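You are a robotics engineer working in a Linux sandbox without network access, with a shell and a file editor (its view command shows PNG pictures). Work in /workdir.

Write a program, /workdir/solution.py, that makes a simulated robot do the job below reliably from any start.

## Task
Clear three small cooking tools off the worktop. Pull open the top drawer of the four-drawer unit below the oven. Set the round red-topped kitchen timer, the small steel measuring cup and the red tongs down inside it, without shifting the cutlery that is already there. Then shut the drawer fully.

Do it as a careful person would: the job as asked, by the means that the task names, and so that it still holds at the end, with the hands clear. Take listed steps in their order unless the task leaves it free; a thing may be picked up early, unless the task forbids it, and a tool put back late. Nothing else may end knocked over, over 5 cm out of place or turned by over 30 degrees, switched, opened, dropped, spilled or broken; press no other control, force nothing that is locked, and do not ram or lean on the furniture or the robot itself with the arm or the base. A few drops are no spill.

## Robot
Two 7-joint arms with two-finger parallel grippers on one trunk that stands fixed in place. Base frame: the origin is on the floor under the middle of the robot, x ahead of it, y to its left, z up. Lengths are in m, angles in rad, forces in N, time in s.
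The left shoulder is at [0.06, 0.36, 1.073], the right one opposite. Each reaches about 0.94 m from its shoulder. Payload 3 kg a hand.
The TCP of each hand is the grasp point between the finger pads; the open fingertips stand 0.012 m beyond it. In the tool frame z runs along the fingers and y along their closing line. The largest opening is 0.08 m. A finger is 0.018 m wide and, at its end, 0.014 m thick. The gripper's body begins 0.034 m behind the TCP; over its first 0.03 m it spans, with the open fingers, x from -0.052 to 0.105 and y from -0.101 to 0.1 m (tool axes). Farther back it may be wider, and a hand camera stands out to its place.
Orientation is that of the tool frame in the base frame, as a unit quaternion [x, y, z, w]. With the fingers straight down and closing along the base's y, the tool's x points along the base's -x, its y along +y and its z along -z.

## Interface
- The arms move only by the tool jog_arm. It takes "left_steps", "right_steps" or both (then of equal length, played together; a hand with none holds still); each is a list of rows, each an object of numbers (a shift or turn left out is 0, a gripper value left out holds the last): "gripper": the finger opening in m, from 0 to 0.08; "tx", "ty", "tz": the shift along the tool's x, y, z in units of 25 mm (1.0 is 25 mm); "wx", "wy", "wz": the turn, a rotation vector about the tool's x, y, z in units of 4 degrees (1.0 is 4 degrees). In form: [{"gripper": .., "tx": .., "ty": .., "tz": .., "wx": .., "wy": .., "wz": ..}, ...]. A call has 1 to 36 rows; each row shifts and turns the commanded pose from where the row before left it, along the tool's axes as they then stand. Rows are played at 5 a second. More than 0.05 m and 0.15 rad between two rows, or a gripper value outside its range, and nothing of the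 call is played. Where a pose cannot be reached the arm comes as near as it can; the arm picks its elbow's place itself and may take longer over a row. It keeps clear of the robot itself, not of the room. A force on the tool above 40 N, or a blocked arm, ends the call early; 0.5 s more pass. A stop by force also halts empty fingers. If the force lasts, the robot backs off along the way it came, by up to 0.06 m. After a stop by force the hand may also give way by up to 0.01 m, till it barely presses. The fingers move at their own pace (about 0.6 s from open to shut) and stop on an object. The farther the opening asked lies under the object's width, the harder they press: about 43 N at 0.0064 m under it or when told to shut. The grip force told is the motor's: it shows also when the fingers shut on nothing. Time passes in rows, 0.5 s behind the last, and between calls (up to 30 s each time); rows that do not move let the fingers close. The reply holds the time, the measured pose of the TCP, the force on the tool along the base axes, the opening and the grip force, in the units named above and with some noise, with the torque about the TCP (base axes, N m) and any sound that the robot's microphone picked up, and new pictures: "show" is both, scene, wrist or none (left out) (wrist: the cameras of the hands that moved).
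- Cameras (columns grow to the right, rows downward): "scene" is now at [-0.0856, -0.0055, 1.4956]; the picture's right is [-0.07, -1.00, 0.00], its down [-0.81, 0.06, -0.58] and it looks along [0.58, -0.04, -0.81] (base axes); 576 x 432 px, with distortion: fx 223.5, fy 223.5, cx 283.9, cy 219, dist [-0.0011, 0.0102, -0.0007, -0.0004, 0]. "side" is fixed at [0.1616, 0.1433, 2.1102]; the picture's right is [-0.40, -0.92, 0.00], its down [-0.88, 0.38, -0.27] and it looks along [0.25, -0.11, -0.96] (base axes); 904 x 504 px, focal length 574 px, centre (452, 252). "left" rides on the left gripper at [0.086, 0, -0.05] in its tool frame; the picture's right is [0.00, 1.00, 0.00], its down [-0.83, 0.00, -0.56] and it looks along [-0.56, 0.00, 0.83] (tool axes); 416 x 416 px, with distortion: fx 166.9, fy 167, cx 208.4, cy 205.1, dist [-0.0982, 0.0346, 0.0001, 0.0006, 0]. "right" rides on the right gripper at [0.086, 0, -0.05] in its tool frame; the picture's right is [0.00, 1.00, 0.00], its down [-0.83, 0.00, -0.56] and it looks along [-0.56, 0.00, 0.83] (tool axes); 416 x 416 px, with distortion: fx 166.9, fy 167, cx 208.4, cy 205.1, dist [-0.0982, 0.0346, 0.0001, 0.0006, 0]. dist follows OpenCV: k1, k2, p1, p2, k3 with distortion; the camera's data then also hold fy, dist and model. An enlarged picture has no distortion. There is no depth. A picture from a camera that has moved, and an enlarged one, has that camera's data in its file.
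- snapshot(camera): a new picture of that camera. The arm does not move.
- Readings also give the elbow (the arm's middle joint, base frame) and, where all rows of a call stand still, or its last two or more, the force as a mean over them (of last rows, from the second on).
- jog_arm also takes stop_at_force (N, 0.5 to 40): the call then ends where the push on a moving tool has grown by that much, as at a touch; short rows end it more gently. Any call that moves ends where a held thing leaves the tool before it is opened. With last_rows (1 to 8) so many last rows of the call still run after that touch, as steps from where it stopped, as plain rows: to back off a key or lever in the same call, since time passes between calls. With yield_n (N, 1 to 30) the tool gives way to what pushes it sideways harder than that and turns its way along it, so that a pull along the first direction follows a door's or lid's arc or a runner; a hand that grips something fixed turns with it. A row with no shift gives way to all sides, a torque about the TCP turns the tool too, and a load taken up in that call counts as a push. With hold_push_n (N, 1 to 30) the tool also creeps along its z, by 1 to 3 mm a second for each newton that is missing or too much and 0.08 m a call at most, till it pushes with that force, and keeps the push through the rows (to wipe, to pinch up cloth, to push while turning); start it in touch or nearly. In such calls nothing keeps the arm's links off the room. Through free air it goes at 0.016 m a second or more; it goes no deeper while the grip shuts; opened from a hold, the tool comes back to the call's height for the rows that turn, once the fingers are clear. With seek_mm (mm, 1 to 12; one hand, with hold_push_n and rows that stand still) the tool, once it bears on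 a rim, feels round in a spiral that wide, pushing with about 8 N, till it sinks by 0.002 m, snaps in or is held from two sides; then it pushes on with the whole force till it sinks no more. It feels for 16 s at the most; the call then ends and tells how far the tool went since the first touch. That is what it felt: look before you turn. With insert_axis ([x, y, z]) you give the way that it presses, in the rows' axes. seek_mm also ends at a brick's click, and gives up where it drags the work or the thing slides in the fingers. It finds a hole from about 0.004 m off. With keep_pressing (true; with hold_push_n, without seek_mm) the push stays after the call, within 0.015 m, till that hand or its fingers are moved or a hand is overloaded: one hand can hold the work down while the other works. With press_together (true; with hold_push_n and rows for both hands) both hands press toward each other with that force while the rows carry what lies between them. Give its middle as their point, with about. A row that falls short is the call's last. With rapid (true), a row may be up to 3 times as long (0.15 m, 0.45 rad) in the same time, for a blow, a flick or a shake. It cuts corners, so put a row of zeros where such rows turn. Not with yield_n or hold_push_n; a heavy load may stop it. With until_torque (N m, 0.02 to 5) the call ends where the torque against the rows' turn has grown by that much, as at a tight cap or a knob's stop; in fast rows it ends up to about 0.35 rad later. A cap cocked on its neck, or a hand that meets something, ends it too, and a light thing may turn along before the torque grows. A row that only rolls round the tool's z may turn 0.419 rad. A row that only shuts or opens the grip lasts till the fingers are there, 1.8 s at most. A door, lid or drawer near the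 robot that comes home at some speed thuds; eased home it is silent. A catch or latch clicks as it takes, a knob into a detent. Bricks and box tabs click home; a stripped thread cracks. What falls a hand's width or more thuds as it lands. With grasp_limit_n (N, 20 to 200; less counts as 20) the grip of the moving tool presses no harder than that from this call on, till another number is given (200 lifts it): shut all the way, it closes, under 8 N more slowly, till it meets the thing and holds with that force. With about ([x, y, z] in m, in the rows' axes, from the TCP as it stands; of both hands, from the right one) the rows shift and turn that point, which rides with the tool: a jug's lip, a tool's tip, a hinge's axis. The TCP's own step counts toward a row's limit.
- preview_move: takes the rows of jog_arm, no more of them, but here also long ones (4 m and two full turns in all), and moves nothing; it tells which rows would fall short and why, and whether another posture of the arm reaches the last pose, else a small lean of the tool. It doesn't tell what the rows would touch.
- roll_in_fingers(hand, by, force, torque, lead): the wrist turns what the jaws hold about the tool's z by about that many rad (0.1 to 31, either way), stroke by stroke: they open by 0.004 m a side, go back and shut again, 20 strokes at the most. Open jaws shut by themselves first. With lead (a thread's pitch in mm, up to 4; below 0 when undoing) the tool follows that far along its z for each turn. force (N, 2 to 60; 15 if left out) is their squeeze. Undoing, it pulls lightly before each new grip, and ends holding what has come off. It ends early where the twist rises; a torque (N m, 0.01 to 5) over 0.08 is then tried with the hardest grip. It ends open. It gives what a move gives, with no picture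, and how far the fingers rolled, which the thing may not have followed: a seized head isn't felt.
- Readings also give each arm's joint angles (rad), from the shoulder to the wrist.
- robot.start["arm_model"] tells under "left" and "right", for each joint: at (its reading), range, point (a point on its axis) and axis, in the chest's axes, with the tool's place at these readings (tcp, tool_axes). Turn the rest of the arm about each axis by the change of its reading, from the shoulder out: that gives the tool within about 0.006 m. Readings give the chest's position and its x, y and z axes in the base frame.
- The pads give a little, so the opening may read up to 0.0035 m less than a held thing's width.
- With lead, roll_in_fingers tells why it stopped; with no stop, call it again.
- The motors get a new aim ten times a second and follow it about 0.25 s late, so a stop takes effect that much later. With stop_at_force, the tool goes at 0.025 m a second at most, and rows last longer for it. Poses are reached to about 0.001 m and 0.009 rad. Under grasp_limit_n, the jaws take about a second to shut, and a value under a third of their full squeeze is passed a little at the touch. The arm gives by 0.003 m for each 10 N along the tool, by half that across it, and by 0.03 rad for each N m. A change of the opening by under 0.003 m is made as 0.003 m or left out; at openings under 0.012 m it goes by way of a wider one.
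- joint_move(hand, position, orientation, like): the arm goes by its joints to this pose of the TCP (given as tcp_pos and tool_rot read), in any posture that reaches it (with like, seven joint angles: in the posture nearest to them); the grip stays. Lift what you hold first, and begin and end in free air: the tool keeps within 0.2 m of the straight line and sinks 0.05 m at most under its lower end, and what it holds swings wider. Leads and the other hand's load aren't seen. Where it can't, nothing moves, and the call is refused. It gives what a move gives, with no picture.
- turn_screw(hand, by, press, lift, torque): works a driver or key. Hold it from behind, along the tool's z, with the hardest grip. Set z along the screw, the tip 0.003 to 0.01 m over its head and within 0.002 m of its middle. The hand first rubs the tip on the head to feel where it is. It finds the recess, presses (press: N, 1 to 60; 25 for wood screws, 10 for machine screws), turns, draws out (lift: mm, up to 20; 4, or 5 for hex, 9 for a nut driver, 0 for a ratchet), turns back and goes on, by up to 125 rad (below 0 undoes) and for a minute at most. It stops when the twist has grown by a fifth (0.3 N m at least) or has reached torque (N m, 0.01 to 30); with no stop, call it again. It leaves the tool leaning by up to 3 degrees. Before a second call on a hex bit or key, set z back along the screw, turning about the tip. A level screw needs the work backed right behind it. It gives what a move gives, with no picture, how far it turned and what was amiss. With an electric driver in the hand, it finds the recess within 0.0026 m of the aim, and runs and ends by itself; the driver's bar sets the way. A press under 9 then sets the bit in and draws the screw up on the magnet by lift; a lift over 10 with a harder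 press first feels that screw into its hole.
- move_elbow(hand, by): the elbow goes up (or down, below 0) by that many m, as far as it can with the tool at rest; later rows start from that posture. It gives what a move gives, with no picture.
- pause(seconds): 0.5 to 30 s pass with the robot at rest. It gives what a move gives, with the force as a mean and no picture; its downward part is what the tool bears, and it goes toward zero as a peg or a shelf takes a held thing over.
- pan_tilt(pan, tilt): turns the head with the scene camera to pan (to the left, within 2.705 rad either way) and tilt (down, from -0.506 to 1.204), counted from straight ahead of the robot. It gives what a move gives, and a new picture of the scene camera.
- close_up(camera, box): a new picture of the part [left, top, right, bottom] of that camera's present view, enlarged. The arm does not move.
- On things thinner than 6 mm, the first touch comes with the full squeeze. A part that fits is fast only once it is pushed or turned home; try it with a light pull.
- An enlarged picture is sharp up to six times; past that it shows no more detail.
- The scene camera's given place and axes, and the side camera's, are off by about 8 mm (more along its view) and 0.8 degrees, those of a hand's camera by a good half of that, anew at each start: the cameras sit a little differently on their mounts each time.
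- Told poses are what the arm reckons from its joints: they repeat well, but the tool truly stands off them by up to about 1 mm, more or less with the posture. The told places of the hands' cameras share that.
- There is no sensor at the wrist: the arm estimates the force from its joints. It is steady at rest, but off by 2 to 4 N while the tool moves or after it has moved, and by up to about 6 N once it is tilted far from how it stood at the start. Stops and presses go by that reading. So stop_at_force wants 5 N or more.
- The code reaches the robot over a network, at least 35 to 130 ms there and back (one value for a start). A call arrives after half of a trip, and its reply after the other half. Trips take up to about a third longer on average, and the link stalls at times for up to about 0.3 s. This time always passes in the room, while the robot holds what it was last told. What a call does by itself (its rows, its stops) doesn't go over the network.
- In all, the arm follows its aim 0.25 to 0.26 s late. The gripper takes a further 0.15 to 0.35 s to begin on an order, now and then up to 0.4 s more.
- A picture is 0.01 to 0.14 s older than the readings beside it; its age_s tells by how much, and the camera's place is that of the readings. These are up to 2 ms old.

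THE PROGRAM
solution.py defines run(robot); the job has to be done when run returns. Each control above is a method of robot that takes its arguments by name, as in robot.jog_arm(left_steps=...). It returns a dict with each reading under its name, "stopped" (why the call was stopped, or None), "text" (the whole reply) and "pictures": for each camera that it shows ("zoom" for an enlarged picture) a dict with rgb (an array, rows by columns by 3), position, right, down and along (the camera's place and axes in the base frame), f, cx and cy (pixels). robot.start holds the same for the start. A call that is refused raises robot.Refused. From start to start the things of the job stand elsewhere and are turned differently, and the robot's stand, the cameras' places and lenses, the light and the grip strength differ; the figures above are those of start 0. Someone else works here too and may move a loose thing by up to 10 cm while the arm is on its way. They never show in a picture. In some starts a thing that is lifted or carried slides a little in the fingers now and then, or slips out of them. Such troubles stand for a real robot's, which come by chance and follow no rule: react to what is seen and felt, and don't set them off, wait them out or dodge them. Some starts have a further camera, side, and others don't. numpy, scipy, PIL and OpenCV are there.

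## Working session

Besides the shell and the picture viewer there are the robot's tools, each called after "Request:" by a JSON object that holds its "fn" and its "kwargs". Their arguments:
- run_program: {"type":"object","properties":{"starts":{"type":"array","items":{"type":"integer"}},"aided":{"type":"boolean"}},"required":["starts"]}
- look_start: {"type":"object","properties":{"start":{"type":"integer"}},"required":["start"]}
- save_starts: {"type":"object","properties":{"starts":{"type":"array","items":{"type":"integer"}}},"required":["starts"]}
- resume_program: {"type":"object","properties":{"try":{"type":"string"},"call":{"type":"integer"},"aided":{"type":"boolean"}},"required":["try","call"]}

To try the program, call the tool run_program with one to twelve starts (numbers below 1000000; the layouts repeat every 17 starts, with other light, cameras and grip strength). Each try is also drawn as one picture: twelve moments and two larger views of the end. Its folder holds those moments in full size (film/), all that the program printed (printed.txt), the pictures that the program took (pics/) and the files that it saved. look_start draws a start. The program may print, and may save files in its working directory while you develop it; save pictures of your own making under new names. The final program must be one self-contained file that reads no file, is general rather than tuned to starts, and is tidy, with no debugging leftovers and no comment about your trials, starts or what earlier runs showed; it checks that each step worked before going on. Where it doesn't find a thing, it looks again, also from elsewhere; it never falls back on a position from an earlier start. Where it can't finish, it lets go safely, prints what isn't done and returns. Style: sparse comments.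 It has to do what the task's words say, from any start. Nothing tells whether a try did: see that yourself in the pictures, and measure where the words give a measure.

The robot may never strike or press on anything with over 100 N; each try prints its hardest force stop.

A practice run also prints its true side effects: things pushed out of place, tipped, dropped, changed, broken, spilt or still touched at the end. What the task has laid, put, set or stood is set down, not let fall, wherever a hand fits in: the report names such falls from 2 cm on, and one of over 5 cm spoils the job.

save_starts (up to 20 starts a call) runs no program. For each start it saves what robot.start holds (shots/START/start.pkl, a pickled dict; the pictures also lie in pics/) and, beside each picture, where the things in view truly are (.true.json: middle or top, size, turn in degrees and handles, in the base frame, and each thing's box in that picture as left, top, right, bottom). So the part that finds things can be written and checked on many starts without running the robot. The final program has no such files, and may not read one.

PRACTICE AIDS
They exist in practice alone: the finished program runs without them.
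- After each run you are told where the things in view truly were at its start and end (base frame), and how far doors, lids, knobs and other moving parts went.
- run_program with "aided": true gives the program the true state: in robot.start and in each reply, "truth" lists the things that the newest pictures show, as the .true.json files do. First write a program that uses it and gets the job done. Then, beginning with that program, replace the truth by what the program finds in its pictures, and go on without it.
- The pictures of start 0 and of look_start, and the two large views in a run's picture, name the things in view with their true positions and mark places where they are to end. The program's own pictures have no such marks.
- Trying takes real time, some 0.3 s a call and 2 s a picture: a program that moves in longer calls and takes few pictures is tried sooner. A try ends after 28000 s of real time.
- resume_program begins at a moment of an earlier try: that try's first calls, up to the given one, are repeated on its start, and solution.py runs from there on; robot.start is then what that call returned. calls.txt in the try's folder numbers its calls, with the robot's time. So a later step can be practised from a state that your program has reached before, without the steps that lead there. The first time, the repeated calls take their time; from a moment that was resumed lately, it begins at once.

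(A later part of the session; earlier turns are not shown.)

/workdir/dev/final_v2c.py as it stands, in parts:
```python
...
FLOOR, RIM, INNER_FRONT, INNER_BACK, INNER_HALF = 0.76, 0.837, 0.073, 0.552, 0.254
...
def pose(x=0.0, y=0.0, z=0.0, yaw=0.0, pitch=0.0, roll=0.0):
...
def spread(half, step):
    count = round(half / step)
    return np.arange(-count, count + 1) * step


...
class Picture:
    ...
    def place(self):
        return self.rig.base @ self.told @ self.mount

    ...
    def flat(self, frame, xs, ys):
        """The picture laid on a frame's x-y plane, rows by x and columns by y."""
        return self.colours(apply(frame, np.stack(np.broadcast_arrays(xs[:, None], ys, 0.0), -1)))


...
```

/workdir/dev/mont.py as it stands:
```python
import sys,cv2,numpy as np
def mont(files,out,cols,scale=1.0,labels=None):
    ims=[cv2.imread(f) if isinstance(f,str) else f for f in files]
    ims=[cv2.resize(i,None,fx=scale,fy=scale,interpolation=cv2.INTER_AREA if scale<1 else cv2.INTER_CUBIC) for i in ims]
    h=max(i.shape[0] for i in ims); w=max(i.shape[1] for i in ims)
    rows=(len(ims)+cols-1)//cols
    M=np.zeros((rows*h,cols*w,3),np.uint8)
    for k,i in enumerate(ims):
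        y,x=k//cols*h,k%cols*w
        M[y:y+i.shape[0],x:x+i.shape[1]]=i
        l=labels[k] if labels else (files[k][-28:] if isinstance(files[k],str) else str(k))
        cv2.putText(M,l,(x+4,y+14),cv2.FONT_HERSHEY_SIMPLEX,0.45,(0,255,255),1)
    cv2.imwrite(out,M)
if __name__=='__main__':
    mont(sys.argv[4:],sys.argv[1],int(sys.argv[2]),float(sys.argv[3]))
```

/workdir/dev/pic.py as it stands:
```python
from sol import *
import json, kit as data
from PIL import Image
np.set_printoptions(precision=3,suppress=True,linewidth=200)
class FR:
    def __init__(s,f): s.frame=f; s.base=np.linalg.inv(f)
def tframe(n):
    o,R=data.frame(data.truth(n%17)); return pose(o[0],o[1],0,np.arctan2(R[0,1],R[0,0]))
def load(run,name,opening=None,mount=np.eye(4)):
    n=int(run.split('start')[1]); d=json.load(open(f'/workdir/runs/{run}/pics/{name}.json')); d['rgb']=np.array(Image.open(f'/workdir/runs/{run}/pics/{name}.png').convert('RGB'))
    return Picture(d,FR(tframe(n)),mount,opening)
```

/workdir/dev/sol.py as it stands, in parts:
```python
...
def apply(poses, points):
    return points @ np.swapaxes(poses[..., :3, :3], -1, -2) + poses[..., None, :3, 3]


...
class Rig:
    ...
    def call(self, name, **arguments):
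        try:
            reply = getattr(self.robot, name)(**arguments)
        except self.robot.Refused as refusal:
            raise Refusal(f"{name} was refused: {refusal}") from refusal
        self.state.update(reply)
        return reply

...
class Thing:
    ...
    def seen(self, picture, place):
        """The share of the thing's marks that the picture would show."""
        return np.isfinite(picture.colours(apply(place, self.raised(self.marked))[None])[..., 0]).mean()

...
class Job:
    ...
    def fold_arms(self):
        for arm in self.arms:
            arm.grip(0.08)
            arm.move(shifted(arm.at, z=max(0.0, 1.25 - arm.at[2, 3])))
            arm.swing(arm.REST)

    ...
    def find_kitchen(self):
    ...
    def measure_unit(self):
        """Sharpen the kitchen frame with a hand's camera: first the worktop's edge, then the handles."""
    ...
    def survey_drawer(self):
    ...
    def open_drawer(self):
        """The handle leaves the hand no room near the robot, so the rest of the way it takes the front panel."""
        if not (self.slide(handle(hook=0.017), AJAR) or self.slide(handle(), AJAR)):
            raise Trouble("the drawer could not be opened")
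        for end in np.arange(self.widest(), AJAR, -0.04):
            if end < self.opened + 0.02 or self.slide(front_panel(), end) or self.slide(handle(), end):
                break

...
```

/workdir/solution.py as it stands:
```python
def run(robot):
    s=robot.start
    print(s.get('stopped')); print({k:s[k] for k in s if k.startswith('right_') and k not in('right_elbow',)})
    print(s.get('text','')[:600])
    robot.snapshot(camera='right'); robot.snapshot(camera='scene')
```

Request:
{"fn": "resume_program", "kwargs": {"try": "035_start130", "call": 63, "aided": true}}

```text
start 130: the program ran to its end; ended at 115 s after 2 calls; force stops 1, the hardest at 40 N; side effects: drawers drawer4 is still touched; picture: runs/037_start130/film.png
truly, at the start (base frame, m): top drawer middle [0.938, 0.21, 0.779], slid to 0.0 (shut 0.0, open 0.475); kitchen timer middle [0.66, 0.295, 0.927], turned -97.0 degrees; measuring cup middle [0.542, 0.421, 0.936], turned 140.0 degrees; tongs middle [0.7, 0.41, 0.925], turned 133.0 degrees; dial middle [0.66, 0.295, 0.958], turned to 0.0 degrees (shut 0.0, open 355.0)
truly, at the end (base frame, m): top drawer middle [0.816, 0.088, 0.779], slid to 0.1722 (shut 0.0, open 0.475); kitchen timer middle [0.66, 0.295, 0.927], turned -97.0 degrees; measuring cup middle [0.542, 0.421, 0.936], turned 140.0 degrees; tongs middle [0.7, 0.41, 0.925], turned 133.0 degrees; teaspoon middle [0.842, 0.015, 0.767], turned 48.0 degrees; spoon middle [0.881, -0.025, 0.769], turned 42.0 degrees; teaspoon middle [0.809, 0.062, 0.767], turned 45.0 degrees; teaspoon middle [0.763, 0.094, 0.767], turned 42.0 degrees; spoon middle [0.928, -0.057, 0.769], turned 45.0 degrees; pot holder middle [0.933, 0.036, 0.916]; fork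 middle [0.723, 0.134, 0.771], turned 48.0 degrees; fork middle [0.69, 0.18, 0.771], turned 45.0 degrees; fork middle [0.644, 0.213, 0.771], turned 42.0 degrees; dial middle [0.66, 0.295, 0.958], turned to 0.0 degrees (shut 0.0, open 355.0); second drawer middle [0.938, 0.21, 0.635], slid to 0.0 (shut 0.0, open 0.475)
truly, parts that move: top drawer slides from 0 (shut) to 475 (open) mm: 0 at the start, 0 to 172.2 on the way, 172.2 at the end; dial turns from 0 (shut) to 355 (open) degrees: 0 at the start, 0 to 0 on the way, 0 at the end; second drawer slides from 0 (shut) to 475 (open) mm: 0 at the start, 0 to 0 on the way, 0 at the end
stopped in row 1 (right hand): the held thing left the tool; the commanded pose is now the measured one
{'right_tcp_pos': [0.7324, -0.1068, 0.8565], 'right_tool_rot': [0.382, 0.924, 0.0, -0.002], 'right_force': [1.7, 0.8, 1.1], 'right_ft_torque': [-0.03, 0.04, -0.13], 'right_gripper_width': 0.0182, 'right_gripper_force': 0.6, 'right_joint angles': [0.377, 0.777, -0.023, 1.473, 0.024, 0.895, 1.129]}
time_s: 114.7
left_tcp_pos: [0.3999, 0.3606, 1.2768]
left_tool_rot: [0.0, 1.0, -0.001, 0.002]
left_force: [2.6, -0.9, 0.9]
left_ft_torque: [-0.1, 0.24, -0.11]
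left_gripper_width: 0.0407
left_gripper_force: 0.1
left_joint angles: [0.0, -0.653, -0.002, 2.152, 0.0, 1.637, -0.002]
left_elbow: [-0.0662, 0.3599, 1.374]
right_tcp_pos: [0.7324, -0.1068, 0.8565]
right_tool_rot: [0.382, 0.924, 0.0, -0.002]
right_force: [1.7, 0.8, 1.1]
right_ft_torque: [-0.03, 0.04, -0.13]
right_gripper_width: 0.0182
right_gripper_force: 0.6
right_joint angles: [0.377, 0.777, -0.023, 1.473, 0.024, 0.895, 1.129]
right_elb
```

```bash
cd /workdir/dev; cp final_v2c.py ../solution.py; cat > t32.py <<'EOF'
from pic import *
from mont import mont
import glob,sys,os,re
ims=[];L=[]
for run in sys.argv[2:]:
    d=f'/workdir/runs/{run}'; names=sorted(os.path.basename(f)[:-4] for f in glob.glob(d+'/pics/*_zoom.png'))
    P=[load(run,n,0.08) for n in names]
    def aim(p):
        e=p.place[:3,3]; v=p.place[:3,:3]@np.r_[(np.array(p.rgb.shape[1::-1])/2-p.centre)/p.focal,1]; return e+v*(FLOOR-e[2])/v[2]
    ins=[i for i,p in enumerate(P) if i>3 and p.place[0,3]<-0.06 and aim(p)[0]<0.12 and p.place[2,3]<1.2]
    xs=np.arange(0.05,-0.42,-0.0015); ys=-spread(0.26,0.0015)
    def lay(p): return np.nan_to_num(p.flat(pose(z=FLOOR+0.008),xs,ys),nan=0)
    a,b=lay(P[ins[0]]),lay(P[ins[1]]); first=np.where((ys>0)[None,:,None]&(a>0)|(b==0),a,b); last=lay(P[ins[-1]])
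    def det(i):
        g=np.log(i.mean(2)+8); h=np.abs(g-cv2.medianBlur(g.astype(np.float32),5)*0-cv2.GaussianBlur(g,(0,0),3)); return np.clip(h*900,0,255)*(cv2.erode((i[...,0]>0).astype(np.uint8),np.ones((13,13))))
    ims.append(np.dstack([det(last),det(last),det(first)]).astype(np.uint8)); L.append(run[-3:])
mont(ims,sys.argv[1],5,0.9,L)
EOF
python3 t32.py m1.png $(cd ../runs; ls -d 034_start12[1-5] 035_*)
```

```text
(no output)
```

View /workdir/dev/m1.png

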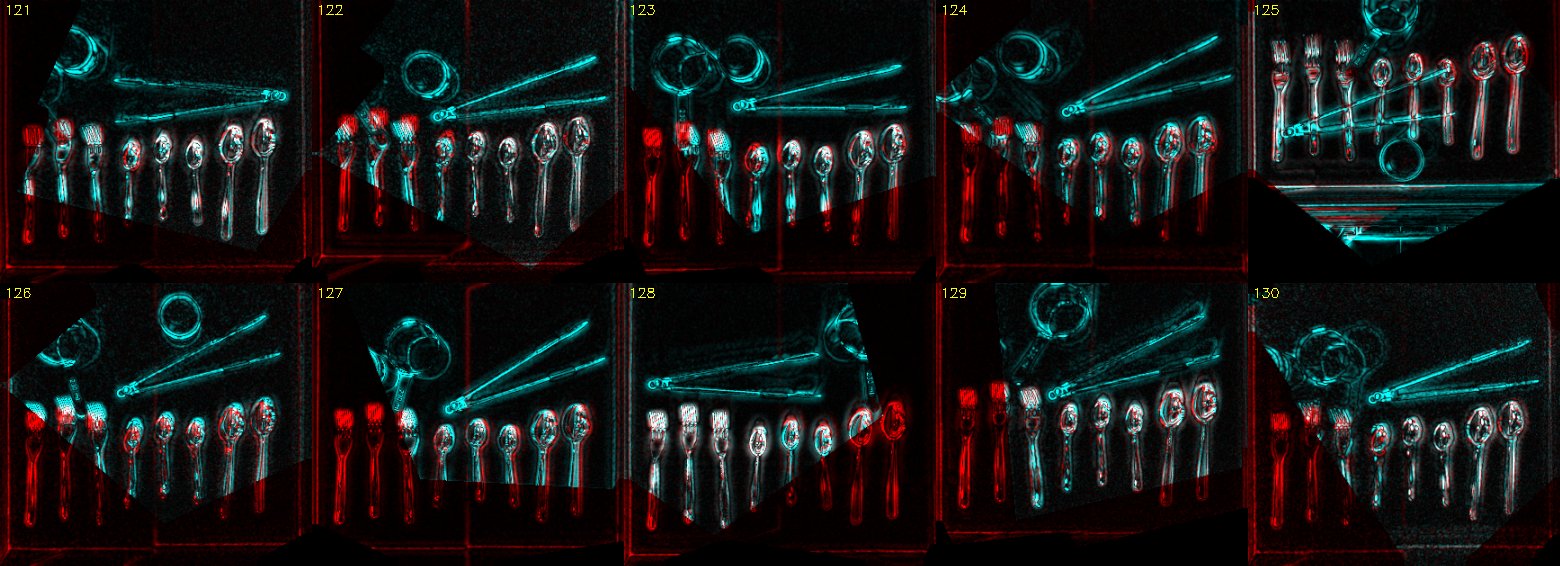

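```bash
cd /workdir/dev; python3 t32.py m1.png $(cd ../runs; ls -d 034_start11[4-9] 034_start120); for r in 034_start125 034_start123 035_start130; do tail -1 ../runs/$r/calls.txt; done; cat > dbg_open.py <<'EOF'
"""Opens the drawer again after a try and notes where the cutlery truly lies in it."""
import sys; sys.path.insert(0,'/workdir/dev')
import sol
from sol import *
def run(robot):
    sol.print=lambda *a:None
    j=Job(robot); call=j.rig.call; seen={}; D={}
    def spy(name,**a):
        r=call(name,**a); T=r.get('truth') or []
        for t in T:
            if t['name']=='top drawer': D.update(t)
        if D and r.get('pictures') and any(t['name']=='top drawer' for t in T):
            ax=-np.array(D['axis'][:2]); B=np.linalg.inv(pose(*D['handles'][0][:2],0,np.arctan2(ax[1],ax[0])))
            for t in T:
                if t['name'] in ('fork','spoon','teaspoon'):
                    c=apply(B,np.array([t['centre']]))[0]; seen[round((0.21-c[1])/0.056)]=(t['name'],round(c[0]*1000),round(c[1]*1000),round(t['yaw']-np.degrees(np.arctan2(ax[1],ax[0]))))
        return r
    j.rig.call=spy
    j.fold_arms(); j.find_kitchen(); j.measure_unit(); j.open_drawer(); j.survey_drawer()
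    print([seen[k] for k in sorted(seen)])
EOF
cat > ../solution.py <<'EOF'
import sys; sys.path.insert(0,'/workdir/dev')
from dbg_open import run
EOF
```

```text
180 351.9 s joint_move
219 464.2 s joint_move
205 408.2 s joint_move
```

View /workdir/dev/m1.png

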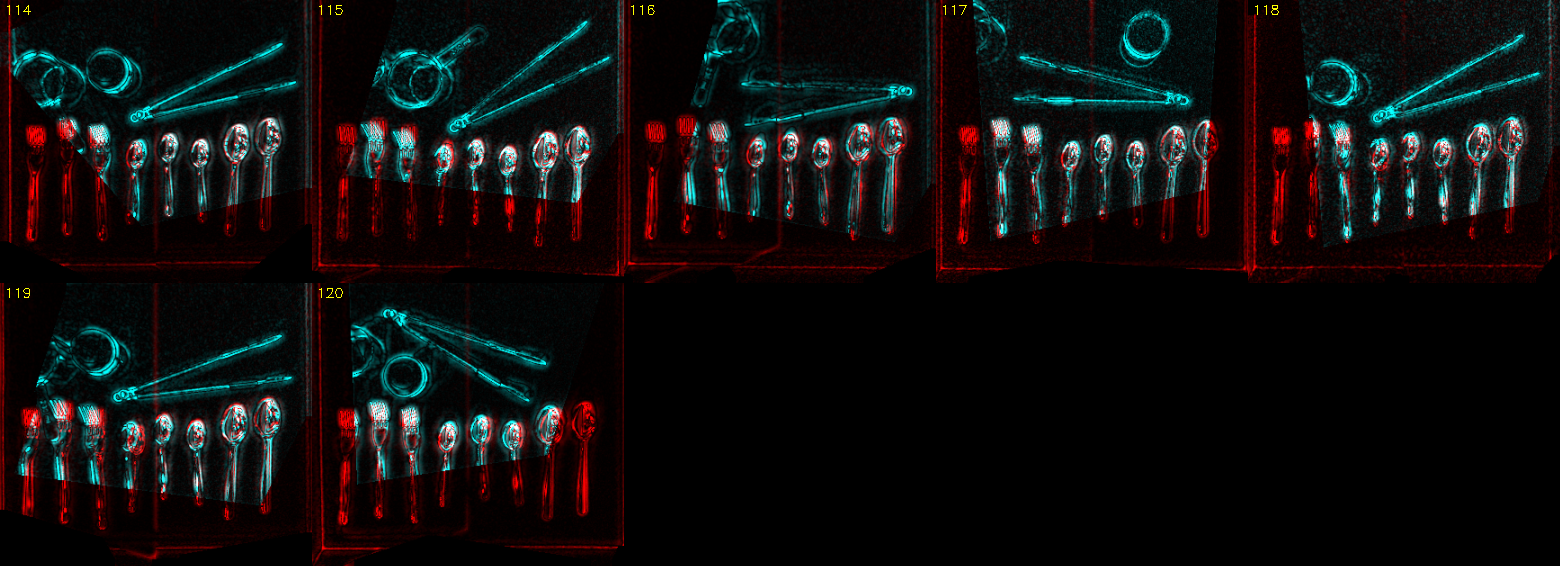

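Request:
{"fn": "resume_program", "kwargs": {"try": "034_start125", "call": 180, "aided": true}}

```text
start 125: the program ran to its end; ended at 438 s after 54 calls; force stops 0; side effects: none; picture: runs/038_start125/film.png
truly, at the start (base frame, m): top drawer middle [0.761, 0.316, 0.779], slid to 0.0 (shut 0.0, open 0.475); kitchen timer middle [0.465, 0.474, 0.927], turned -48.0 degrees; measuring cup middle [0.247, 0.688, 0.936], turned -13.0 degrees; tongs middle [0.523, 0.53, 0.925], turned -45.0 degrees; dial middle [0.465, 0.474, 0.958], turned to 0.0 degrees (shut 0.0, open 355.0); wooden spatula middle [0.636, 0.693, 0.916], turned 39.0 degrees; pot holder middle [0.757, 0.142, 0.916]
truly, at the end (base frame, m): top drawer middle [0.524, 0.079, 0.779], slid to 0.3355 (shut 0.0, open 0.475); kitchen timer middle [0.423, -0.003, 0.778], turned -51.0 degrees; top drawer inside top [0.571, 0.126, 0.76], turned -45.0 degrees; measuring cup middle [0.53, 0.155, 0.786], turned -167.0 degrees; tongs middle [0.45, 0.096, 0.784], turned -32.0 degrees; pot holder middle [0.757, 0.142, 0.916]; spoon middle [0.589, -0.034, 0.769], turned 42.0 degrees; teaspoon middle [0.55, 0.005, 0.767], turned 48.0 degrees; spoon middle [0.636, -0.067, 0.769], turned 45.0 degrees; teaspoon middle [0.517, 0.051, 0.767], turned 45.0 degrees; dial middle [0.423, -0.003, 0.808], turned to 0.0 degrees (shut 0.0, open 355.0); teaspoon middle [0.47, 0.084, 0.767], turned 42.0 degrees; fork middle [0.431, 0.124, 0.771], turned 48.0 degrees; fork middle [0.398, 0.17, 0.771], turned 45.0 degrees; fork middle [0.351, 0.203, 0.771], turned 42.0 degrees
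truly, parts that move: top drawer slides from 0 (shut) to 475 (open) mm: 0 at the start, 0 to 335.5 on the way, 335.5 at the end; dial turns from 0 (shut) to 355 (open) degrees: 0 at the start, 0 to 0 on the way, 0 at the end; oven door turns from 0 (shut) to 88 (open) degrees: 0 at the start, 0 to 0 on the way, 0 at the end; oven mode dial turns from 0 (shut) to 120 (open) degrees: 0 at the start, 0 to 0 on the way, 0 at the end; oven timer dial turns from 0 (shut) to 270 (open) degrees: 0 at the start, 0 to 0 on the way, 0 at the end; second drawer slides from 0 (shut) to 475 (open) mm: 0 at the start, 0 to 0 on the way, 0 at the end; oven temperature dial turns from 0 (shut) to 250 (open) degrees: 0 at the start, 0 to 0 on the way, 0 at the end; third drawer slides from 0 (shut) to 475 (open) mm: 0 at the start, 0 to 0 on the way, 0 at the end
[('fork', 210, 210, -3), ('fork', 220, 153, 0), ('fork', 211, 98, 3), ('teaspoon', 210, 42, -3), ('teaspoon', 220, -15, 0), ('teaspoon', 211, -71, 3), ('spoon', 211, -126, -3), ('spoon', 221, -182, 0)]
```

Request:
{"fn": "resume_program", "kwargs": {"try": "035_start130", "call": 205, "aided": true}}

```text
start 130: the program ran to its end; ended at 528 s after 64 calls; force stops 1, the hardest at 40 N; side effects: none; picture: runs/039_start130/film.png
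truly, at the start (base frame, m): top drawer middle [0.938, 0.21, 0.779], slid to 0.0 (shut 0.0, open 0.475); kitchen timer middle [0.66, 0.295, 0.927], turned -97.0 degrees; measuring cup middle [0.542, 0.421, 0.936], turned 140.0 degrees; tongs middle [0.7, 0.41, 0.925], turned 133.0 degrees; dial middle [0.66, 0.295, 0.958], turned to 0.0 degrees (shut 0.0, open 355.0)
truly, at the end (base frame, m): top drawer middle [0.611, -0.117, 0.779], slid to 0.4623 (shut 0.0, open 0.475); kitchen timer middle [0.558, 0.111, 0.778], turned -95.0 degrees; top drawer inside top [0.658, -0.07, 0.76], turned -45.0 degrees; measuring cup middle [0.604, 0.028, 0.786], turned -143.0 degrees; tongs middle [0.761, -0.092, 0.775], turned -32.0 degrees; teaspoon middle [0.637, -0.19, 0.767], turned 48.0 degrees; spoon middle [0.676, -0.23, 0.769], turned 42.0 degrees; teaspoon middle [0.604, -0.144, 0.767], turned 45.0 degrees; spoon middle [0.723, -0.262, 0.769], turned 45.0 degrees; teaspoon middle [0.557, -0.111, 0.767], turned 42.0 degrees; fork middle [0.518, -0.072, 0.771], turned 48.0 degrees; pot holder middle [0.933, 0.036, 0.916]; fork middle [0.485, -0.025, 0.771], turned 45.0 degrees; dial middle [0.558, 0.111, 0.808], turned to 0.1 degrees (shut 0.0, open 355.0); fork middle [0.439, 0.007, 0.771], turned 42.0 degrees
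truly, parts that move: top drawer slides from 0 (shut) to 475 (open) mm: 0 at the start, 0 to 467.9 on the way, 462.3 at the end; dial turns from 0 (shut) to 355 (open) degrees: 0 at the start, 0 to 0.1 on the way, 0.1 at the end; second drawer slides from 0 (shut) to 475 (open) mm: 0 at the start, 0 to 0 on the way, 0 at the end; oven door turns from 0 (shut) to 88 (open) degrees: 0 at the start, 0 to 0 on the way, 0 at the end; third drawer slides from 0 (shut) to 475 (open) mm: 0 at the start, 0 to 0 on the way, 0 at the end
[('fork', 211, 209, -3), ('fork', 221, 154, 0), ('fork', 211, 98, 3), ('teaspoon', 211, 42, -3), ('teaspoon', 221, -14, 0), ('teaspoon', 211, -70, 3), ('spoon', 211, -126, -3), ('spoon', 221, -182, 0)]
```

```bash
cd /workdir/dev; cp final_v2c.py ../solution.py; ls ../runs/035_start126/pics | grep png | sed -n 14,44p | tr '\n' ' '; grep -n -E "snapshot|close_up|preview" ../runs/035_start126/calls.txt | sed -n 14,44p | cut -d: -f2 | tr '\n' ';'
```

```text
023_zoom.png 025_left.png 026_zoom.png 029_left.png 030_zoom.png 032_left.png 033_zoom.png 036_left.png 037_zoom.png 039_left.png 040_zoom.png 044_left.png 045_zoom.png 093_left.png 094_zoom.png 099_left.png 100_zoom.png 103_left.png 104_zoom.png 113_left.png 116_left.png 118_left.png 120_left.png 127_left.png 128_zoom.png 130_left.png 131_zoom.png 139_right.png 141_right.png 143_right.png 145_right.png 27 46.7 s snapshot;28 46.8 s close_up;30 51.8 s snapshot;31 51.9 s close_up;33 56.2 s snapshot;34 56.3 s close_up;37 61.5 s snapshot;38 61.6 s close_up;45 80.1 s preview_move;64 119.1 s preview_move;76 149.8 s snapshot;77 149.9 s close_up;81 155.3 s snapshot;82 155.4 s close_up;85 160.6 s snapshot;86 160.7 s close_up;93 198.6 s preview_move;94 198.6 s snapshot;96 200.8 s snapshot;98 202.3 s snapshot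;100 203.8 s snapshot;106 212.4 s snapshot;107 212.5 s close_up;109 214.5 s snapshot;110 214.6 s close_up;116 246.5 s preview_move;117 246.6 s snapshot;119 248.7 s snapshot;121 250.2 s snapshot;123 251.7 s snapshot;138 282.1 s snapshot;
```

Request:
{"fn": "run_program", "kwargs": {"starts": [131,132,133,134,135,136,137,138,139,140,141,142]}}

```text
start 131: the program ran to its end; ended at 412 s after 205 calls; force stops 0; side effects: none; picture: runs/040_start131/film.png
truly, at the start (base frame, m): top drawer middle [0.938, 0.281, 0.779], slid to 0.0 (shut 0.0, open 0.475); kitchen timer middle [0.536, 0.409, 0.927], turned 6.0 degrees; measuring cup middle [0.406, 0.689, 0.936], turned -155.0 degrees; tongs middle [0.745, 0.453, 0.925], turned 45.0 degrees; dial middle [0.536, 0.409, 0.958], turned to 0.0 degrees (shut 0.0, open 355.0); pot holder middle [0.933, 0.106, 0.916]
truly, at the end (base frame, m): top drawer middle [0.938, 0.281, 0.779], slid to -0.0 (shut 0.0, open 0.475); kitchen timer middle [0.917, 0.484, 0.778], turned -21.0 degrees; measuring cup middle [0.983, 0.432, 0.786], turned -141.0 degrees; tongs middle [1.099, 0.308, 0.775], turned -22.0 degrees
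truly, parts that move: top drawer slides from 0 (shut) to 475 (open) mm: 0 at the start, 0 to 472.2 on the way, -0 at the end; dial turns from 0 (shut) to 355 (open) degrees: 0 at the start, 0 to 0 on the way, 0 at the end; oven door turns from 0 (shut) to 88 (open) degrees: 0 at the start, 0 to 0 on the way, 0 at the end; oven mode dial turns from 0 (shut) to 120 (open) degrees: 0 at the start, 0 to 0 on the way, 0 at the end; oven temperature dial turns from 0 (shut) to 250 (open) degrees: 0 at the start, 0 to 0 on the way, 0 at the end; oven timer dial turns from 0 (shut) to 270 (open) degrees: 0 at the start, 0 to 0 on the way, 0 at the end; second drawer slides from 0 (shut) to 475 (open) mm: 0 at the start, 0 to 0 on the way, 0 at the end; third drawer slides from 0 (shut) to 475 (open) mm: 0 at the start, 0 to 0 on the way, 0 at the end
Trying again: the timer had been moved.
All three are in the drawer and it is shut.

start 132: the program ran to its end; ended at 429 s after 215 calls; force stops 0; side effects: none; picture: runs/040_start132/film.png
truly, at the start (base frame, m): top drawer middle [1.012, -0.265, 0.779], slid to 0.0 (shut 0.0, open 0.475); kitchen timer middle [0.96, 0.156, 0.927], turned -165.0 degrees; measuring cup middle [0.935, 0.431, 0.936], turned -82.0 degrees; tongs middle [0.887, -0.049, 0.925], turned 10.0 degrees
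truly, at the end (base frame, m): top drawer middle [1.012, -0.265, 0.779], slid to 0.0 (shut 0.0, open 0.475); kitchen timer middle [1.154, -0.268, 0.778], turned -169.0 degrees; measuring cup middle [1.174, -0.17, 0.786], turned -47.0 degrees; tongs middle [1.137, -0.349, 0.775], turned -1.0 degrees
truly, parts that move: top drawer slides from 0 (shut) to 475 (open) mm: 0 at the start, 0 to 467.5 on the way, 0 at the end; dial turns from 0 (shut) to 355 (open) degrees: 0 at the start, 0 to 0.1 on the way, 0.1 at the end; second drawer slides from 0 (shut) to 475 (open) mm: 0 at the start, 0 to 0 on the way, 0 at the end; third drawer slides from 0 (shut) to 475 (open) mm: 0 at the start, 0 to 0 on the way, 0 at the end; oven door turns from 0 (shut) to 88 (open) degrees: 0 at the start, 0 to 0 on the way, 0 at the end
All three are in the drawer and it is shut.

start 133: the program ran to its end; ended at 415 s after 203 calls; force stops 0; side effects: none; picture: runs/040_start133/film.png
truly, at the start (base frame, m): top drawer middle [0.862, -0.215, 0.779], slid to 0.0 (shut 0.0, open 0.475); kitchen timer middle [0.814, 0.214, 0.927], turned -74.0 degrees; measuring cup middle [0.774, 0.365, 0.936], turned 19.0 degrees; tongs middle [0.82, 0.003, 0.925], turned 171.0 degrees; pot holder middle [0.735, -0.335, 0.916]; dial middle [0.814, 0.214, 0.958], turned to 0.0 degrees (shut 0.0, open 355.0)
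truly, at the end (base frame, m): top drawer middle [0.862, -0.215, 0.779], slid to -0.0 (shut 0.0, open 0.475); kitchen timer middle [1.027, -0.11, 0.778], turned -77.0 degrees; measuring cup middle [0.976, -0.047, 0.786], turned -149.0 degrees; tongs middle [0.951, -0.29, 0.775], turned 89.0 degrees
truly, parts that move: top drawer slides from 0 (shut) to 475 (open) mm: 0 at the start, 0 to 462.6 on the way, -0 at the end; dial turns from 0 (shut) to 355 (open) degrees: 0 at the start, 0 to 0 on the way, 0 at the end; oven door turns from 0 (shut) to 88 (open) degrees: 0 at the start, 0 to 0 on the way, 0 at the end; second drawer slides from 0 (shut) to 475 (open) mm: 0 at the start, 0 to 0 on the way, 0 at the end; third drawer slides from 0 (shut) to 475 (open) mm: 0 at the start, 0 to 0 on the way, 0 at the end; oven temperature dial turns from 0 (shut) to 250 (open) degrees: 0 at the start, 0 to 0 on the way, 0 at the end; oven mode dial turns from 0 (shut) to 120 (open) degrees: 0 at the start, 0 to 0 on the way, 0 at the end
All three are in the drawer and it is shut.

start 134: the program ran to its end; ended at 514 s after 257 calls; force stops 0; side effects: none; picture: runs/040_start134/film.png
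truly, at the start (base frame, m): top drawer middle [1.044, 0.104, 0.779], slid to 0.0 (shut 0.0, open 0.475); kitchen timer middle [0.612, 0.292, 0.927], turned 93.0 degrees; measuring cup middle [0.454, 0.537, 0.936], turned 118.0 degrees; tongs middle [0.735, 0.365, 0.925], turned -53.0 degrees; dial middle [0.612, 0.292, 0.958], turned to 0.0 degrees (shut 0.0, open 355.0)
truly, at the end (base frame, m): top drawer middle [1.044, 0.104, 0.779], slid to 0.0002 (shut 0.0, open 0.475); kitchen timer middle [1.203, 0.223, 0.778], turned 106.0 degrees; measuring cup middle [1.009, 0.326, 0.786], turned -137.0 degrees; tongs middle [1.12, 0.177, 0.775], turned 127.0 degrees
truly, parts that move: top drawer slides from 0 (shut) to 475 (open) mm: 0 at the start, 0 to 468.1 on the way, 0.2 at the end; dial turns from 0 (shut) to 355 (open) degrees: 0 at the start, 0 to 4.5 on the way, 1 at the end; oven door turns from 0 (shut) to 88 (open) degrees: 0 at the start, 0 to 0 on the way, 0 at the end; second drawer slides from 0 (shut) to 475 (open) mm: 0 at the start, 0 to 0 on the way, 0 at the end; third drawer slides from 0 (shut) to 475 (open) mm: 0 at the start, 0 to 0 on the way, 0 at the end
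Trying again: the fingers missed the timer.
Trying again: the right hand was stopped: stopped in row 1 (right hand): the held thing left the tool; the commanded pose is now the measured one.
All three are in the drawer and it is shut.

start 135: the program ran to its end; ended at 389 s after 196 calls; force stops 0; side effects: none; picture: runs/040_start135/film.png
truly, at the start (base frame, m): top drawer middle [0.973, 0.245, 0.779], slid to 0.0 (shut 0.0, open 0.475); kitchen timer middle [0.514, 0.537, 0.927], turned -50.0 degrees; measuring cup middle [0.501, 0.684, 0.936], turned -41.0 degrees; tongs middle [0.732, 0.317, 0.925], turned 137.0 degrees; dial middle [0.514, 0.537, 0.958], turned to 0.0 degrees (shut 0.0, open 355.0); pot holder middle [0.969, 0.071, 0.916]
truly, at the end (base frame, m): top drawer middle [0.973, 0.245, 0.779], slid to -0.0 (shut 0.0, open 0.475); kitchen timer middle [1.021, 0.395, 0.778], turned 100.0 degrees; measuring cup middle [0.955, 0.428, 0.786], turned -106.0 degrees; tongs middle [1.139, 0.265, 0.775], turned -37.0 degrees
truly, parts that move: top drawer slides from 0 (shut) to 475 (open) mm: 0 at the start, 0 to 467.7 on the way, -0 at the end; dial turns from 0 (shut) to 355 (open) degrees: 0 at the start, 0 to 0.6 on the way, 0.6 at the end; oven door turns from 0 (shut) to 88 (open) degrees: 0 at the start, 0 to 0 on the way, 0 at the end; oven temperature dial turns from 0 (shut) to 250 (open) degrees: 0 at the start, 0 to 0 on the way, 0 at the end; oven mode dial turns from 0 (shut) to 120 (open) degrees: 0 at the start, 0 to 0 on the way, 0 at the end; second drawer slides from 0 (shut) to 475 (open) mm: 0 at the start, 0 to 0 on the way, 0 at the end; third drawer slides from 0 (shut) to 475 (open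) mm: 0 at the start, 0 to 0 on the way, 0 at the end; right base cupboard door turns from 0 (shut) to 108 (open) degrees: 0 at the start, 0 to 0 on the way, 0 at the end
All three are in the drawer and it is shut.

start 136: the program ran to its end; ended at 566 s after 294 calls; force stops 0; side effects: measuring cup tipped; picture: runs/040_start136/film.png
truly, at the start (base frame, m): top drawer middle [0.862, -0.215, 0.779], slid to 0.0 (shut 0.0, open 0.475); kitchen timer middle [0.652, -0.01, 0.927], turned 155.0 degrees; measuring cup middle [0.697, 0.371, 0.936], turned -166.0 degrees; tongs middle [0.843, -0.012, 0.925], turned -14.0 degrees; dial middle [0.652, -0.01, 0.958], turned to 0.0 degrees (shut 0.0, open 355.0); pot holder middle [0.735, -0.335, 0.916]
truly, at the end (base frame, m): top drawer middle [0.861, -0.215, 0.779], slid to 0.0007 (shut 0.0, open 0.475); kitchen timer middle [0.998, -0.148, 0.778], turned 136.0 degrees; measuring cup middle [0.631, 0.289, 0.906], turned -85.0 degrees; tongs middle [0.982, -0.3, 0.775], turned -73.0 degrees
truly, parts that move: top drawer slides from 0 (shut) to 475 (open) mm: 0 at the start, 0 to 462.5 on the way, 0.7 at the end; dial turns from 0 (shut) to 355 (open) degrees: 0 at the start, 0 to 0 on the way, 0 at the end; oven door turns from 0 (shut) to 88 (open) degrees: 0 at the start, 0 to 0 on the way, 0 at the end; second drawer slides from 0 (shut) to 475 (open) mm: 0 at the start, 0 to 0 on the way, 0 at the end; third drawer slides from 0 (shut) to 475 (open) mm: 0 at the start, 0 to 0 on the way, 0 at the end; right base cupboard door turns from 0 (shut) to 108 (open) degrees: 0 at the start, 0 to 0 on the way, 0 at the end; oven temperature dial turns from 0 (shut) to 250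 (open) degrees: 0 at the start, 0 to 0 on the way, 0 at the end; oven mode dial turns from 0 (shut) to 120 (open) degrees: 0 at the start, 0 to 0 on the way, 0 at the end
Trying again: the left hand was stopped: stopped in row 5 (left hand): the held thing left the tool; the commanded pose is now the measured one.
Could not see the measuring cup anywhere.
Could not see the measuring cup anywhere.
Not done: the measuring cup not set down in the drawer.

start 137: the program ran to its end; ended at 392 s after 198 calls; force stops 0; side effects: none; picture: runs/040_start137/film.png
truly, at the start (base frame, m): top drawer middle [1.044, 0.104, 0.779], slid to 0.0 (shut 0.0, open 0.475); kitchen timer middle [0.555, 0.383, 0.927], turned 74.0 degrees; measuring cup middle [0.459, 0.585, 0.936], turned 83.0 degrees; tongs middle [0.768, 0.179, 0.925], turned -115.0 degrees; dial middle [0.555, 0.383, 0.958], turned to 0.0 degrees (shut 0.0, open 355.0)
truly, at the end (base frame, m): top drawer middle [1.044, 0.103, 0.779], slid to 0.0007 (shut 0.0, open 0.475); kitchen timer middle [1.047, 0.265, 0.778], turned 75.0 degrees; measuring cup middle [0.982, 0.315, 0.786], turned -135.0 degrees; tongs middle [1.153, 0.228, 0.775], turned -67.0 degrees
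truly, parts that move: top drawer slides from 0 (shut) to 475 (open) mm: 0 at the start, 0 to 468.9 on the way, 0.7 at the end; dial turns from 0 (shut) to 355 (open) degrees: 0 at the start, 0 to 0.1 on the way, 0 at the end; oven door turns from 0 (shut) to 88 (open) degrees: 0 at the start, 0 to 0 on the way, 0 at the end; second drawer slides from 0 (shut) to 475 (open) mm: 0 at the start, 0 to 0 on the way, 0 at the end; third drawer slides from 0 (shut) to 475 (open) mm: 0 at the start, 0 to 0 on the way, 0 at the end; right base cupboard door turns from 0 (shut) to 108 (open) degrees: 0 at the start, 0 to 0 on the way, 0 at the end
All three are in the drawer and it is shut.

start 138: the program ran to its end; ended at 441 s after 226 calls; force stops 0; side effects: none; picture: runs/040_start138/film.png
truly, at the start (base frame, m): top drawer middle [0.973, 0.033, 0.779], slid to 0.0 (shut 0.0, open 0.475); kitchen timer middle [0.585, 0.404, 0.927], turned 96.0 degrees; measuring cup middle [0.577, 0.191, 0.936], turned -157.0 degrees; tongs middle [0.701, 0.107, 0.925], turned -148.0 degrees; dial middle [0.585, 0.404, 0.958], turned to 0.0 degrees (shut 0.0, open 355.0); wooden spatula middle [0.849, 0.41, 0.916], turned 39.0 degrees; oven door middle [1.082, 0.273, 1.099], turned to 0.0 degrees (shut 0.0, open 88.0)
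truly, at the end (base frame, m): top drawer middle [0.973, 0.033, 0.779], slid to -0.0 (shut 0.0, open 0.475); kitchen timer middle [1.017, 0.174, 0.778], turned 88.0 degrees; measuring cup middle [0.927, 0.217, 0.786], turned -103.0 degrees; tongs middle [1.129, 0.05, 0.775], turned -34.0 degrees
truly, parts that move: top drawer slides from 0 (shut) to 475 (open) mm: 0 at the start, 0 to 465.3 on the way, -0 at the end; dial turns from 0 (shut) to 355 (open) degrees: 0 at the start, 0 to 0 on the way, 0 at the end; oven door turns from 0 (shut) to 88 (open) degrees: 0 at the start, 0 to 0 on the way, 0 at the end; second drawer slides from 0 (shut) to 475 (open) mm: 0 at the start, 0 to 0 on the way, 0 at the end; third drawer slides from 0 (shut) to 475 (open) mm: 0 at the start, 0 to 0 on the way, 0 at the end
Trying again: the fingers missed the timer.
All three are in the drawer and it is shut.

start 139: the program ran to its end; ended at 422 s after 217 calls; force stops 0; side effects: none; picture: runs/040_start139/film.png
truly, at the start (base frame, m): top drawer middle [0.862, -0.215, 0.779], slid to 0.0 (shut 0.0, open 0.475); kitchen timer middle [0.821, 0.142, 0.927], turned 93.0 degrees; measuring cup middle [0.784, 0.281, 0.936], turned -147.0 degrees; tongs middle [0.804, -0.01, 0.925], turned -9.0 degrees; pot holder middle [0.735, -0.335, 0.916]; dial middle [0.821, 0.142, 0.958], turned to 0.0 degrees (shut 0.0, open 355.0)
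truly, at the end (base frame, m): top drawer middle [0.861, -0.215, 0.779], slid to 0.0004 (shut 0.0, open 0.475); kitchen timer middle [0.99, -0.13, 0.778], turned 70.0 degrees; measuring cup middle [0.973, -0.054, 0.786], turned -149.0 degrees; tongs middle [0.992, -0.293, 0.775], turned -69.0 degrees
truly, parts that move: top drawer slides from 0 (shut) to 475 (open) mm: 0 at the start, 0 to 462.5 on the way, 0.4 at the end; dial turns from 0 (shut) to 355 (open) degrees: 0 at the start, 0 to 0 on the way, 0 at the end; oven door turns from 0 (shut) to 88 (open) degrees: 0 at the start, 0 to 0 on the way, 0 at the end; second drawer slides from 0 (shut) to 475 (open) mm: 0 at the start, 0 to 0 on the way, 0 at the end; third drawer slides from 0 (shut) to 475 (open) mm: 0 at the start, 0 to 0 on the way, 0 at the end
Trying again: the left hand was stopped: stopped in row 5 (left hand): the held thing left the tool; the commanded pose is now the measured one.
All three are in the drawer and it is shut.

start 140: the program ran to its end; ended at 369 s after 192 calls; force stops 0; side effects: none; picture: runs/040_start140/film.png
truly, at the start (base frame, m): top drawer middle [0.938, 0.281, 0.779], slid to 0.0 (shut 0.0, open 0.475); kitchen timer middle [0.445, 0.507, 0.927], turned 111.0 degrees; measuring cup middle [0.501, 0.703, 0.936], turned 166.0 degrees; tongs middle [0.602, 0.448, 0.925], turned 76.0 degrees; dial middle [0.445, 0.507, 0.958], turned to 0.0 degrees (shut 0.0, open 355.0)
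truly, at the end (base frame, m): top drawer middle [0.938, 0.281, 0.779], slid to -0.0 (shut 0.0, open 0.475); kitchen timer middle [1.0, 0.418, 0.778], turned 149.0 degrees; measuring cup middle [0.935, 0.468, 0.786], turned -134.0 degrees; tongs middle [1.088, 0.306, 0.775], turned -28.0 degrees
truly, parts that move: top drawer slides from 0 (shut) to 475 (open) mm: 0 at the start, 0 to 464.9 on the way, -0 at the end; dial turns from 0 (shut) to 355 (open) degrees: 0 at the start, 0 to 0 on the way, 0 at the end; oven door turns from 0 (shut) to 88 (open) degrees: 0 at the start, 0 to 0 on the way, 0 at the end; second drawer slides from 0 (shut) to 475 (open) mm: 0 at the start, 0 to 0 on the way, 0 at the end; third drawer slides from 0 (shut) to 475 (open) mm: 0 at the start, 0 to 0 on the way, 0 at the end; right base cupboard door turns from 0 (shut) to 108 (open) degrees: 0 at the start, 0 to 0 on the way, 0 at the end
All three are in the drawer and it is shut.

start 141: the program ran to its end; ended at 412 s after 224 calls; force stops 0; side effects: none; picture: runs/040_start141/film.png
truly, at the start (base frame, m): top drawer middle [0.973, 0.245, 0.779], slid to 0.0 (shut 0.0, open 0.475); kitchen timer middle [0.663, 0.363, 0.927], turned 15.0 degrees; measuring cup middle [0.502, 0.626, 0.936], turned -93.0 degrees; tongs middle [0.735, 0.459, 0.925], turned -45.0 degrees; dial middle [0.663, 0.363, 0.958], turned to 0.0 degrees (shut 0.0, open 355.0)
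truly, at the end (base frame, m): top drawer middle [0.973, 0.245, 0.779], slid to 0.0004 (shut 0.0, open 0.475); kitchen timer middle [1.003, 0.412, 0.778], turned 70.0 degrees; measuring cup middle [0.933, 0.446, 0.786], turned -98.0 degrees; tongs middle [1.117, 0.296, 0.775], turned -20.0 degrees
truly, parts that move: top drawer slides from 0 (shut) to 475 (open) mm: 0 at the start, 0 to 469.1 on the way, 0.4 at the end; dial turns from 0 (shut) to 355 (open) degrees: 0 at the start, 0 to 0 on the way, 0 at the end; oven door turns from 0 (shut) to 88 (open) degrees: 0 at the start, 0 to 0 on the way, 0 at the end; second drawer slides from 0 (shut) to 475 (open) mm: 0 at the start, 0 to 0 on the way, 0 at the end; third drawer slides from 0 (shut) to 475 (open) mm: 0 at the start, 0 to 0 on the way, 0 at the end
Trying again: the left hand was stopped: stopped in row 12 (left hand): the held thing left the tool; the commanded pose is now the measured one.
All three are in the drawer and it is shut.

start 142: the program ran to its end; ended at 433 s after 242 calls; force stops 0; side effects: none; picture: runs/040_start142/film.png
truly, at the start (base frame, m): top drawer middle [0.761, 0.316, 0.779], slid to 0.0 (shut 0.0, open 0.475); kitchen timer middle [0.465, 0.474, 0.927], turned -48.0 degrees; measuring cup middle [0.247, 0.688, 0.936], turned -13.0 degrees; tongs middle [0.523, 0.53, 0.925], turned -45.0 degrees; dial middle [0.465, 0.474, 0.958], turned to 0.0 degrees (shut 0.0, open 355.0); pot holder middle [0.757, 0.142, 0.916]
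truly, at the end (base frame, m): top drawer middle [0.761, 0.316, 0.779], slid to -0.0 (shut 0.0, open 0.475); kitchen timer middle [0.659, 0.233, 0.778], turned -51.0 degrees; measuring cup middle [0.763, 0.392, 0.786], turned -173.0 degrees; tongs middle [0.77, 0.235, 0.782], turned -50.0 degrees
truly, parts that move: top drawer slides from 0 (shut) to 475 (open) mm: 0 at the start, 0 to 334.9 on the way, -0 at the end; dial turns from 0 (shut) to 355 (open) degrees: 0 at the start, 0 to 0 on the way, 0 at the end; oven door turns from 0 (shut) to 88 (open) degrees: 0 at the start, 0 to 0 on the way, 0 at the end; oven mode dial turns from 0 (shut) to 120 (open) degrees: 0 at the start, 0 to 0 on the way, 0 at the end; second drawer slides from 0 (shut) to 475 (open) mm: 0 at the start, 0 to 0 on the way, 0 at the end; oven timer dial turns from 0 (shut) to 270 (open) degrees: 0 at the start, 0 to 0 on the way, 0 at the end; oven temperature dial turns from 0 (shut) to 250 (open) degrees: 0 at the start, 0 to 0 on the way, 0 at the end; third drawer slides from 0 (shut) to 475 (open) mm: 0 at the start, 0 to 0 on the way, 0 at the end
Trying again: the timer had been moved.
Trying again: the left hand was stopped: stopped in row 9 (left hand): the held thing left the tool; the commanded pose is now the measured one.
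Trying again: the left hand was stopped: stopped in row 5 (left hand): the held thing left the tool; the commanded pose is now the measured one.
All three are in the drawer and it is shut.
```

```bash
cd /workdir/dev; ls ../runs/040_start136/pics | grep png | sed -n 28,60p | tr '\n' ' '; awk '$1>=118 && $1<=150' ../runs/040_start136/calls.txt | tr '\n' ';'; echo; for r in 040_start134 040_start138; do ls ../runs/$r/pics | grep png | sed -n 22,36p | tr '\n' ' '; echo; grep -E "snapshot|preview" ../runs/$r/calls.txt | sed -n 12,24p | tr '\n' ';'; echo; done; cat mont.py
```

```text
101_zoom.png 106_left.png 107_zoom.png 110_left.png 111_zoom.png 119_right.png 121_right.png 124_right.png 126_right.png 140_left.png 141_zoom.png 144_left.png 145_zoom.png 151_left.png 153_left.png 155_left.png 157_left.png 169_left.png 170_zoom.png 173_left.png 174_zoom.png 177_left.png 178_zoom.png 180_left.png 181_zoom.png 187_right.png 188_zoom.png 194_left.png 195_zoom.png 199_right.png 200_zoom.png 205_left.png 206_zoom.png 118 248.2 s close_up;119 251.2 s joint_move;120 252.9 s joint_move;121 253.0 s snapshot;122 253.1 s close_up;123 264.6 s joint_move;124 266.8 s joint_move;125 268.2 s jog_arm;126 268.3 s preview_move;127 268.4 s snapshot;128 270.4 s jog_arm;129 270.5 s snapshot;130 271.9 s jog_arm;131 272.0 s snapshot;132 273.5 s jog_arm;133 273.6 s snapshot;134 275.3 s jog_arm;135 276.9 s jog_arm;136 278.3 s jog_arm;137 279.1 s jog_arm;138 280.3 s jog_arm;139 282.9 s jog_arm;140 283.7 s jog_arm;141 285.5 s joint_move;142 287.1 s joint_move;143 288.3 s jog_arm;144 288.4 s snapshot;145 288.5 s close_up;146 291.2 s joint_move;147 292.8 s joint_move;148 292.9 s snapshot;149 293.0 s close_up;150 296.0 s joint_move;
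038_zoom.png 041_left.png 042_zoom.png 045_left.png 046_zoom.png 096_left.png 097_zoom.png 104_right.png 105_zoom.png 111_left.png 112_zoom.png 120_right.png 122_right.png 125_right.png 127_right.png 
44 88.9 s preview_move;64 132.3 s preview_move;76 163.5 s snapshot;83 174.5 s snapshot;89 183.7 s snapshot;96 216.8 s preview_move;97 216.9 s snapshot;99 219.2 s snapshot;101 220.8 s snapshot;103 222.4 s snapshot;112 239.1 s snapshot;115 242.9 s snapshot;123 269.3 s preview_move;
037_zoom.png 039_left.png 040_zoom.png 088_left.png 089_zoom.png 096_right.png 097_zoom.png 102_left.png 103_zoom.png 110_left.png 112_left.png 114_left.png 116_left.png 124_left.png 125_zoom.png 
59 111.4 s preview_move;72 141.5 s snapshot;79 150.8 s snapshot;84 157.8 s snapshot;90 193.3 s preview_move;91 193.4 s snapshot;93 195.5 s snapshot;95 196.9 s snapshot;97 198.4 s snapshot;104 207.5 s snapshot;108 210.4 s snapshot;116 245.6 s preview_move;117 245.7 s snapshot;
import sys,cv2,numpy as np
def mont(files,out,cols,scale=1.0,labels=None):
    ims=[cv2.imread(f) if isinstance(f,str) else f for f in files]
    ims=[cv2.resize(i,None,fx=scale,fy=scale,interpolation=cv2.INTER_AREA if scale<1 else cv2.INTER_CUBIC) for i in ims]
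    h=max(i.shape[0] for i in ims); w=max(i.shape[1] for i in ims)
    rows=(len(ims)+cols-1)//cols
    M=np.zeros((rows*h,cols*w,3),np.uint8)
    for k,i in enumerate(ims):
        y,x=k//cols*h,k%cols*w
        M[y:y+i.shape[0],x:x+i.shape[1]]=i
        l=labels[k] if labels else (files[k][-28:] if isinstance(files[k],str) else str(k))
        cv2.putText(M,l,(x+4,y+14),cv2.FONT_HERSHEY_SIMPLEX,0.45,(0,255,255),1)
    cv2.imwrite(out,M)
if __name__=='__main__':
    mont(sys.argv[4:],sys.argv[1],int(sys.argv[2]),float(sys.argv[3]))
```

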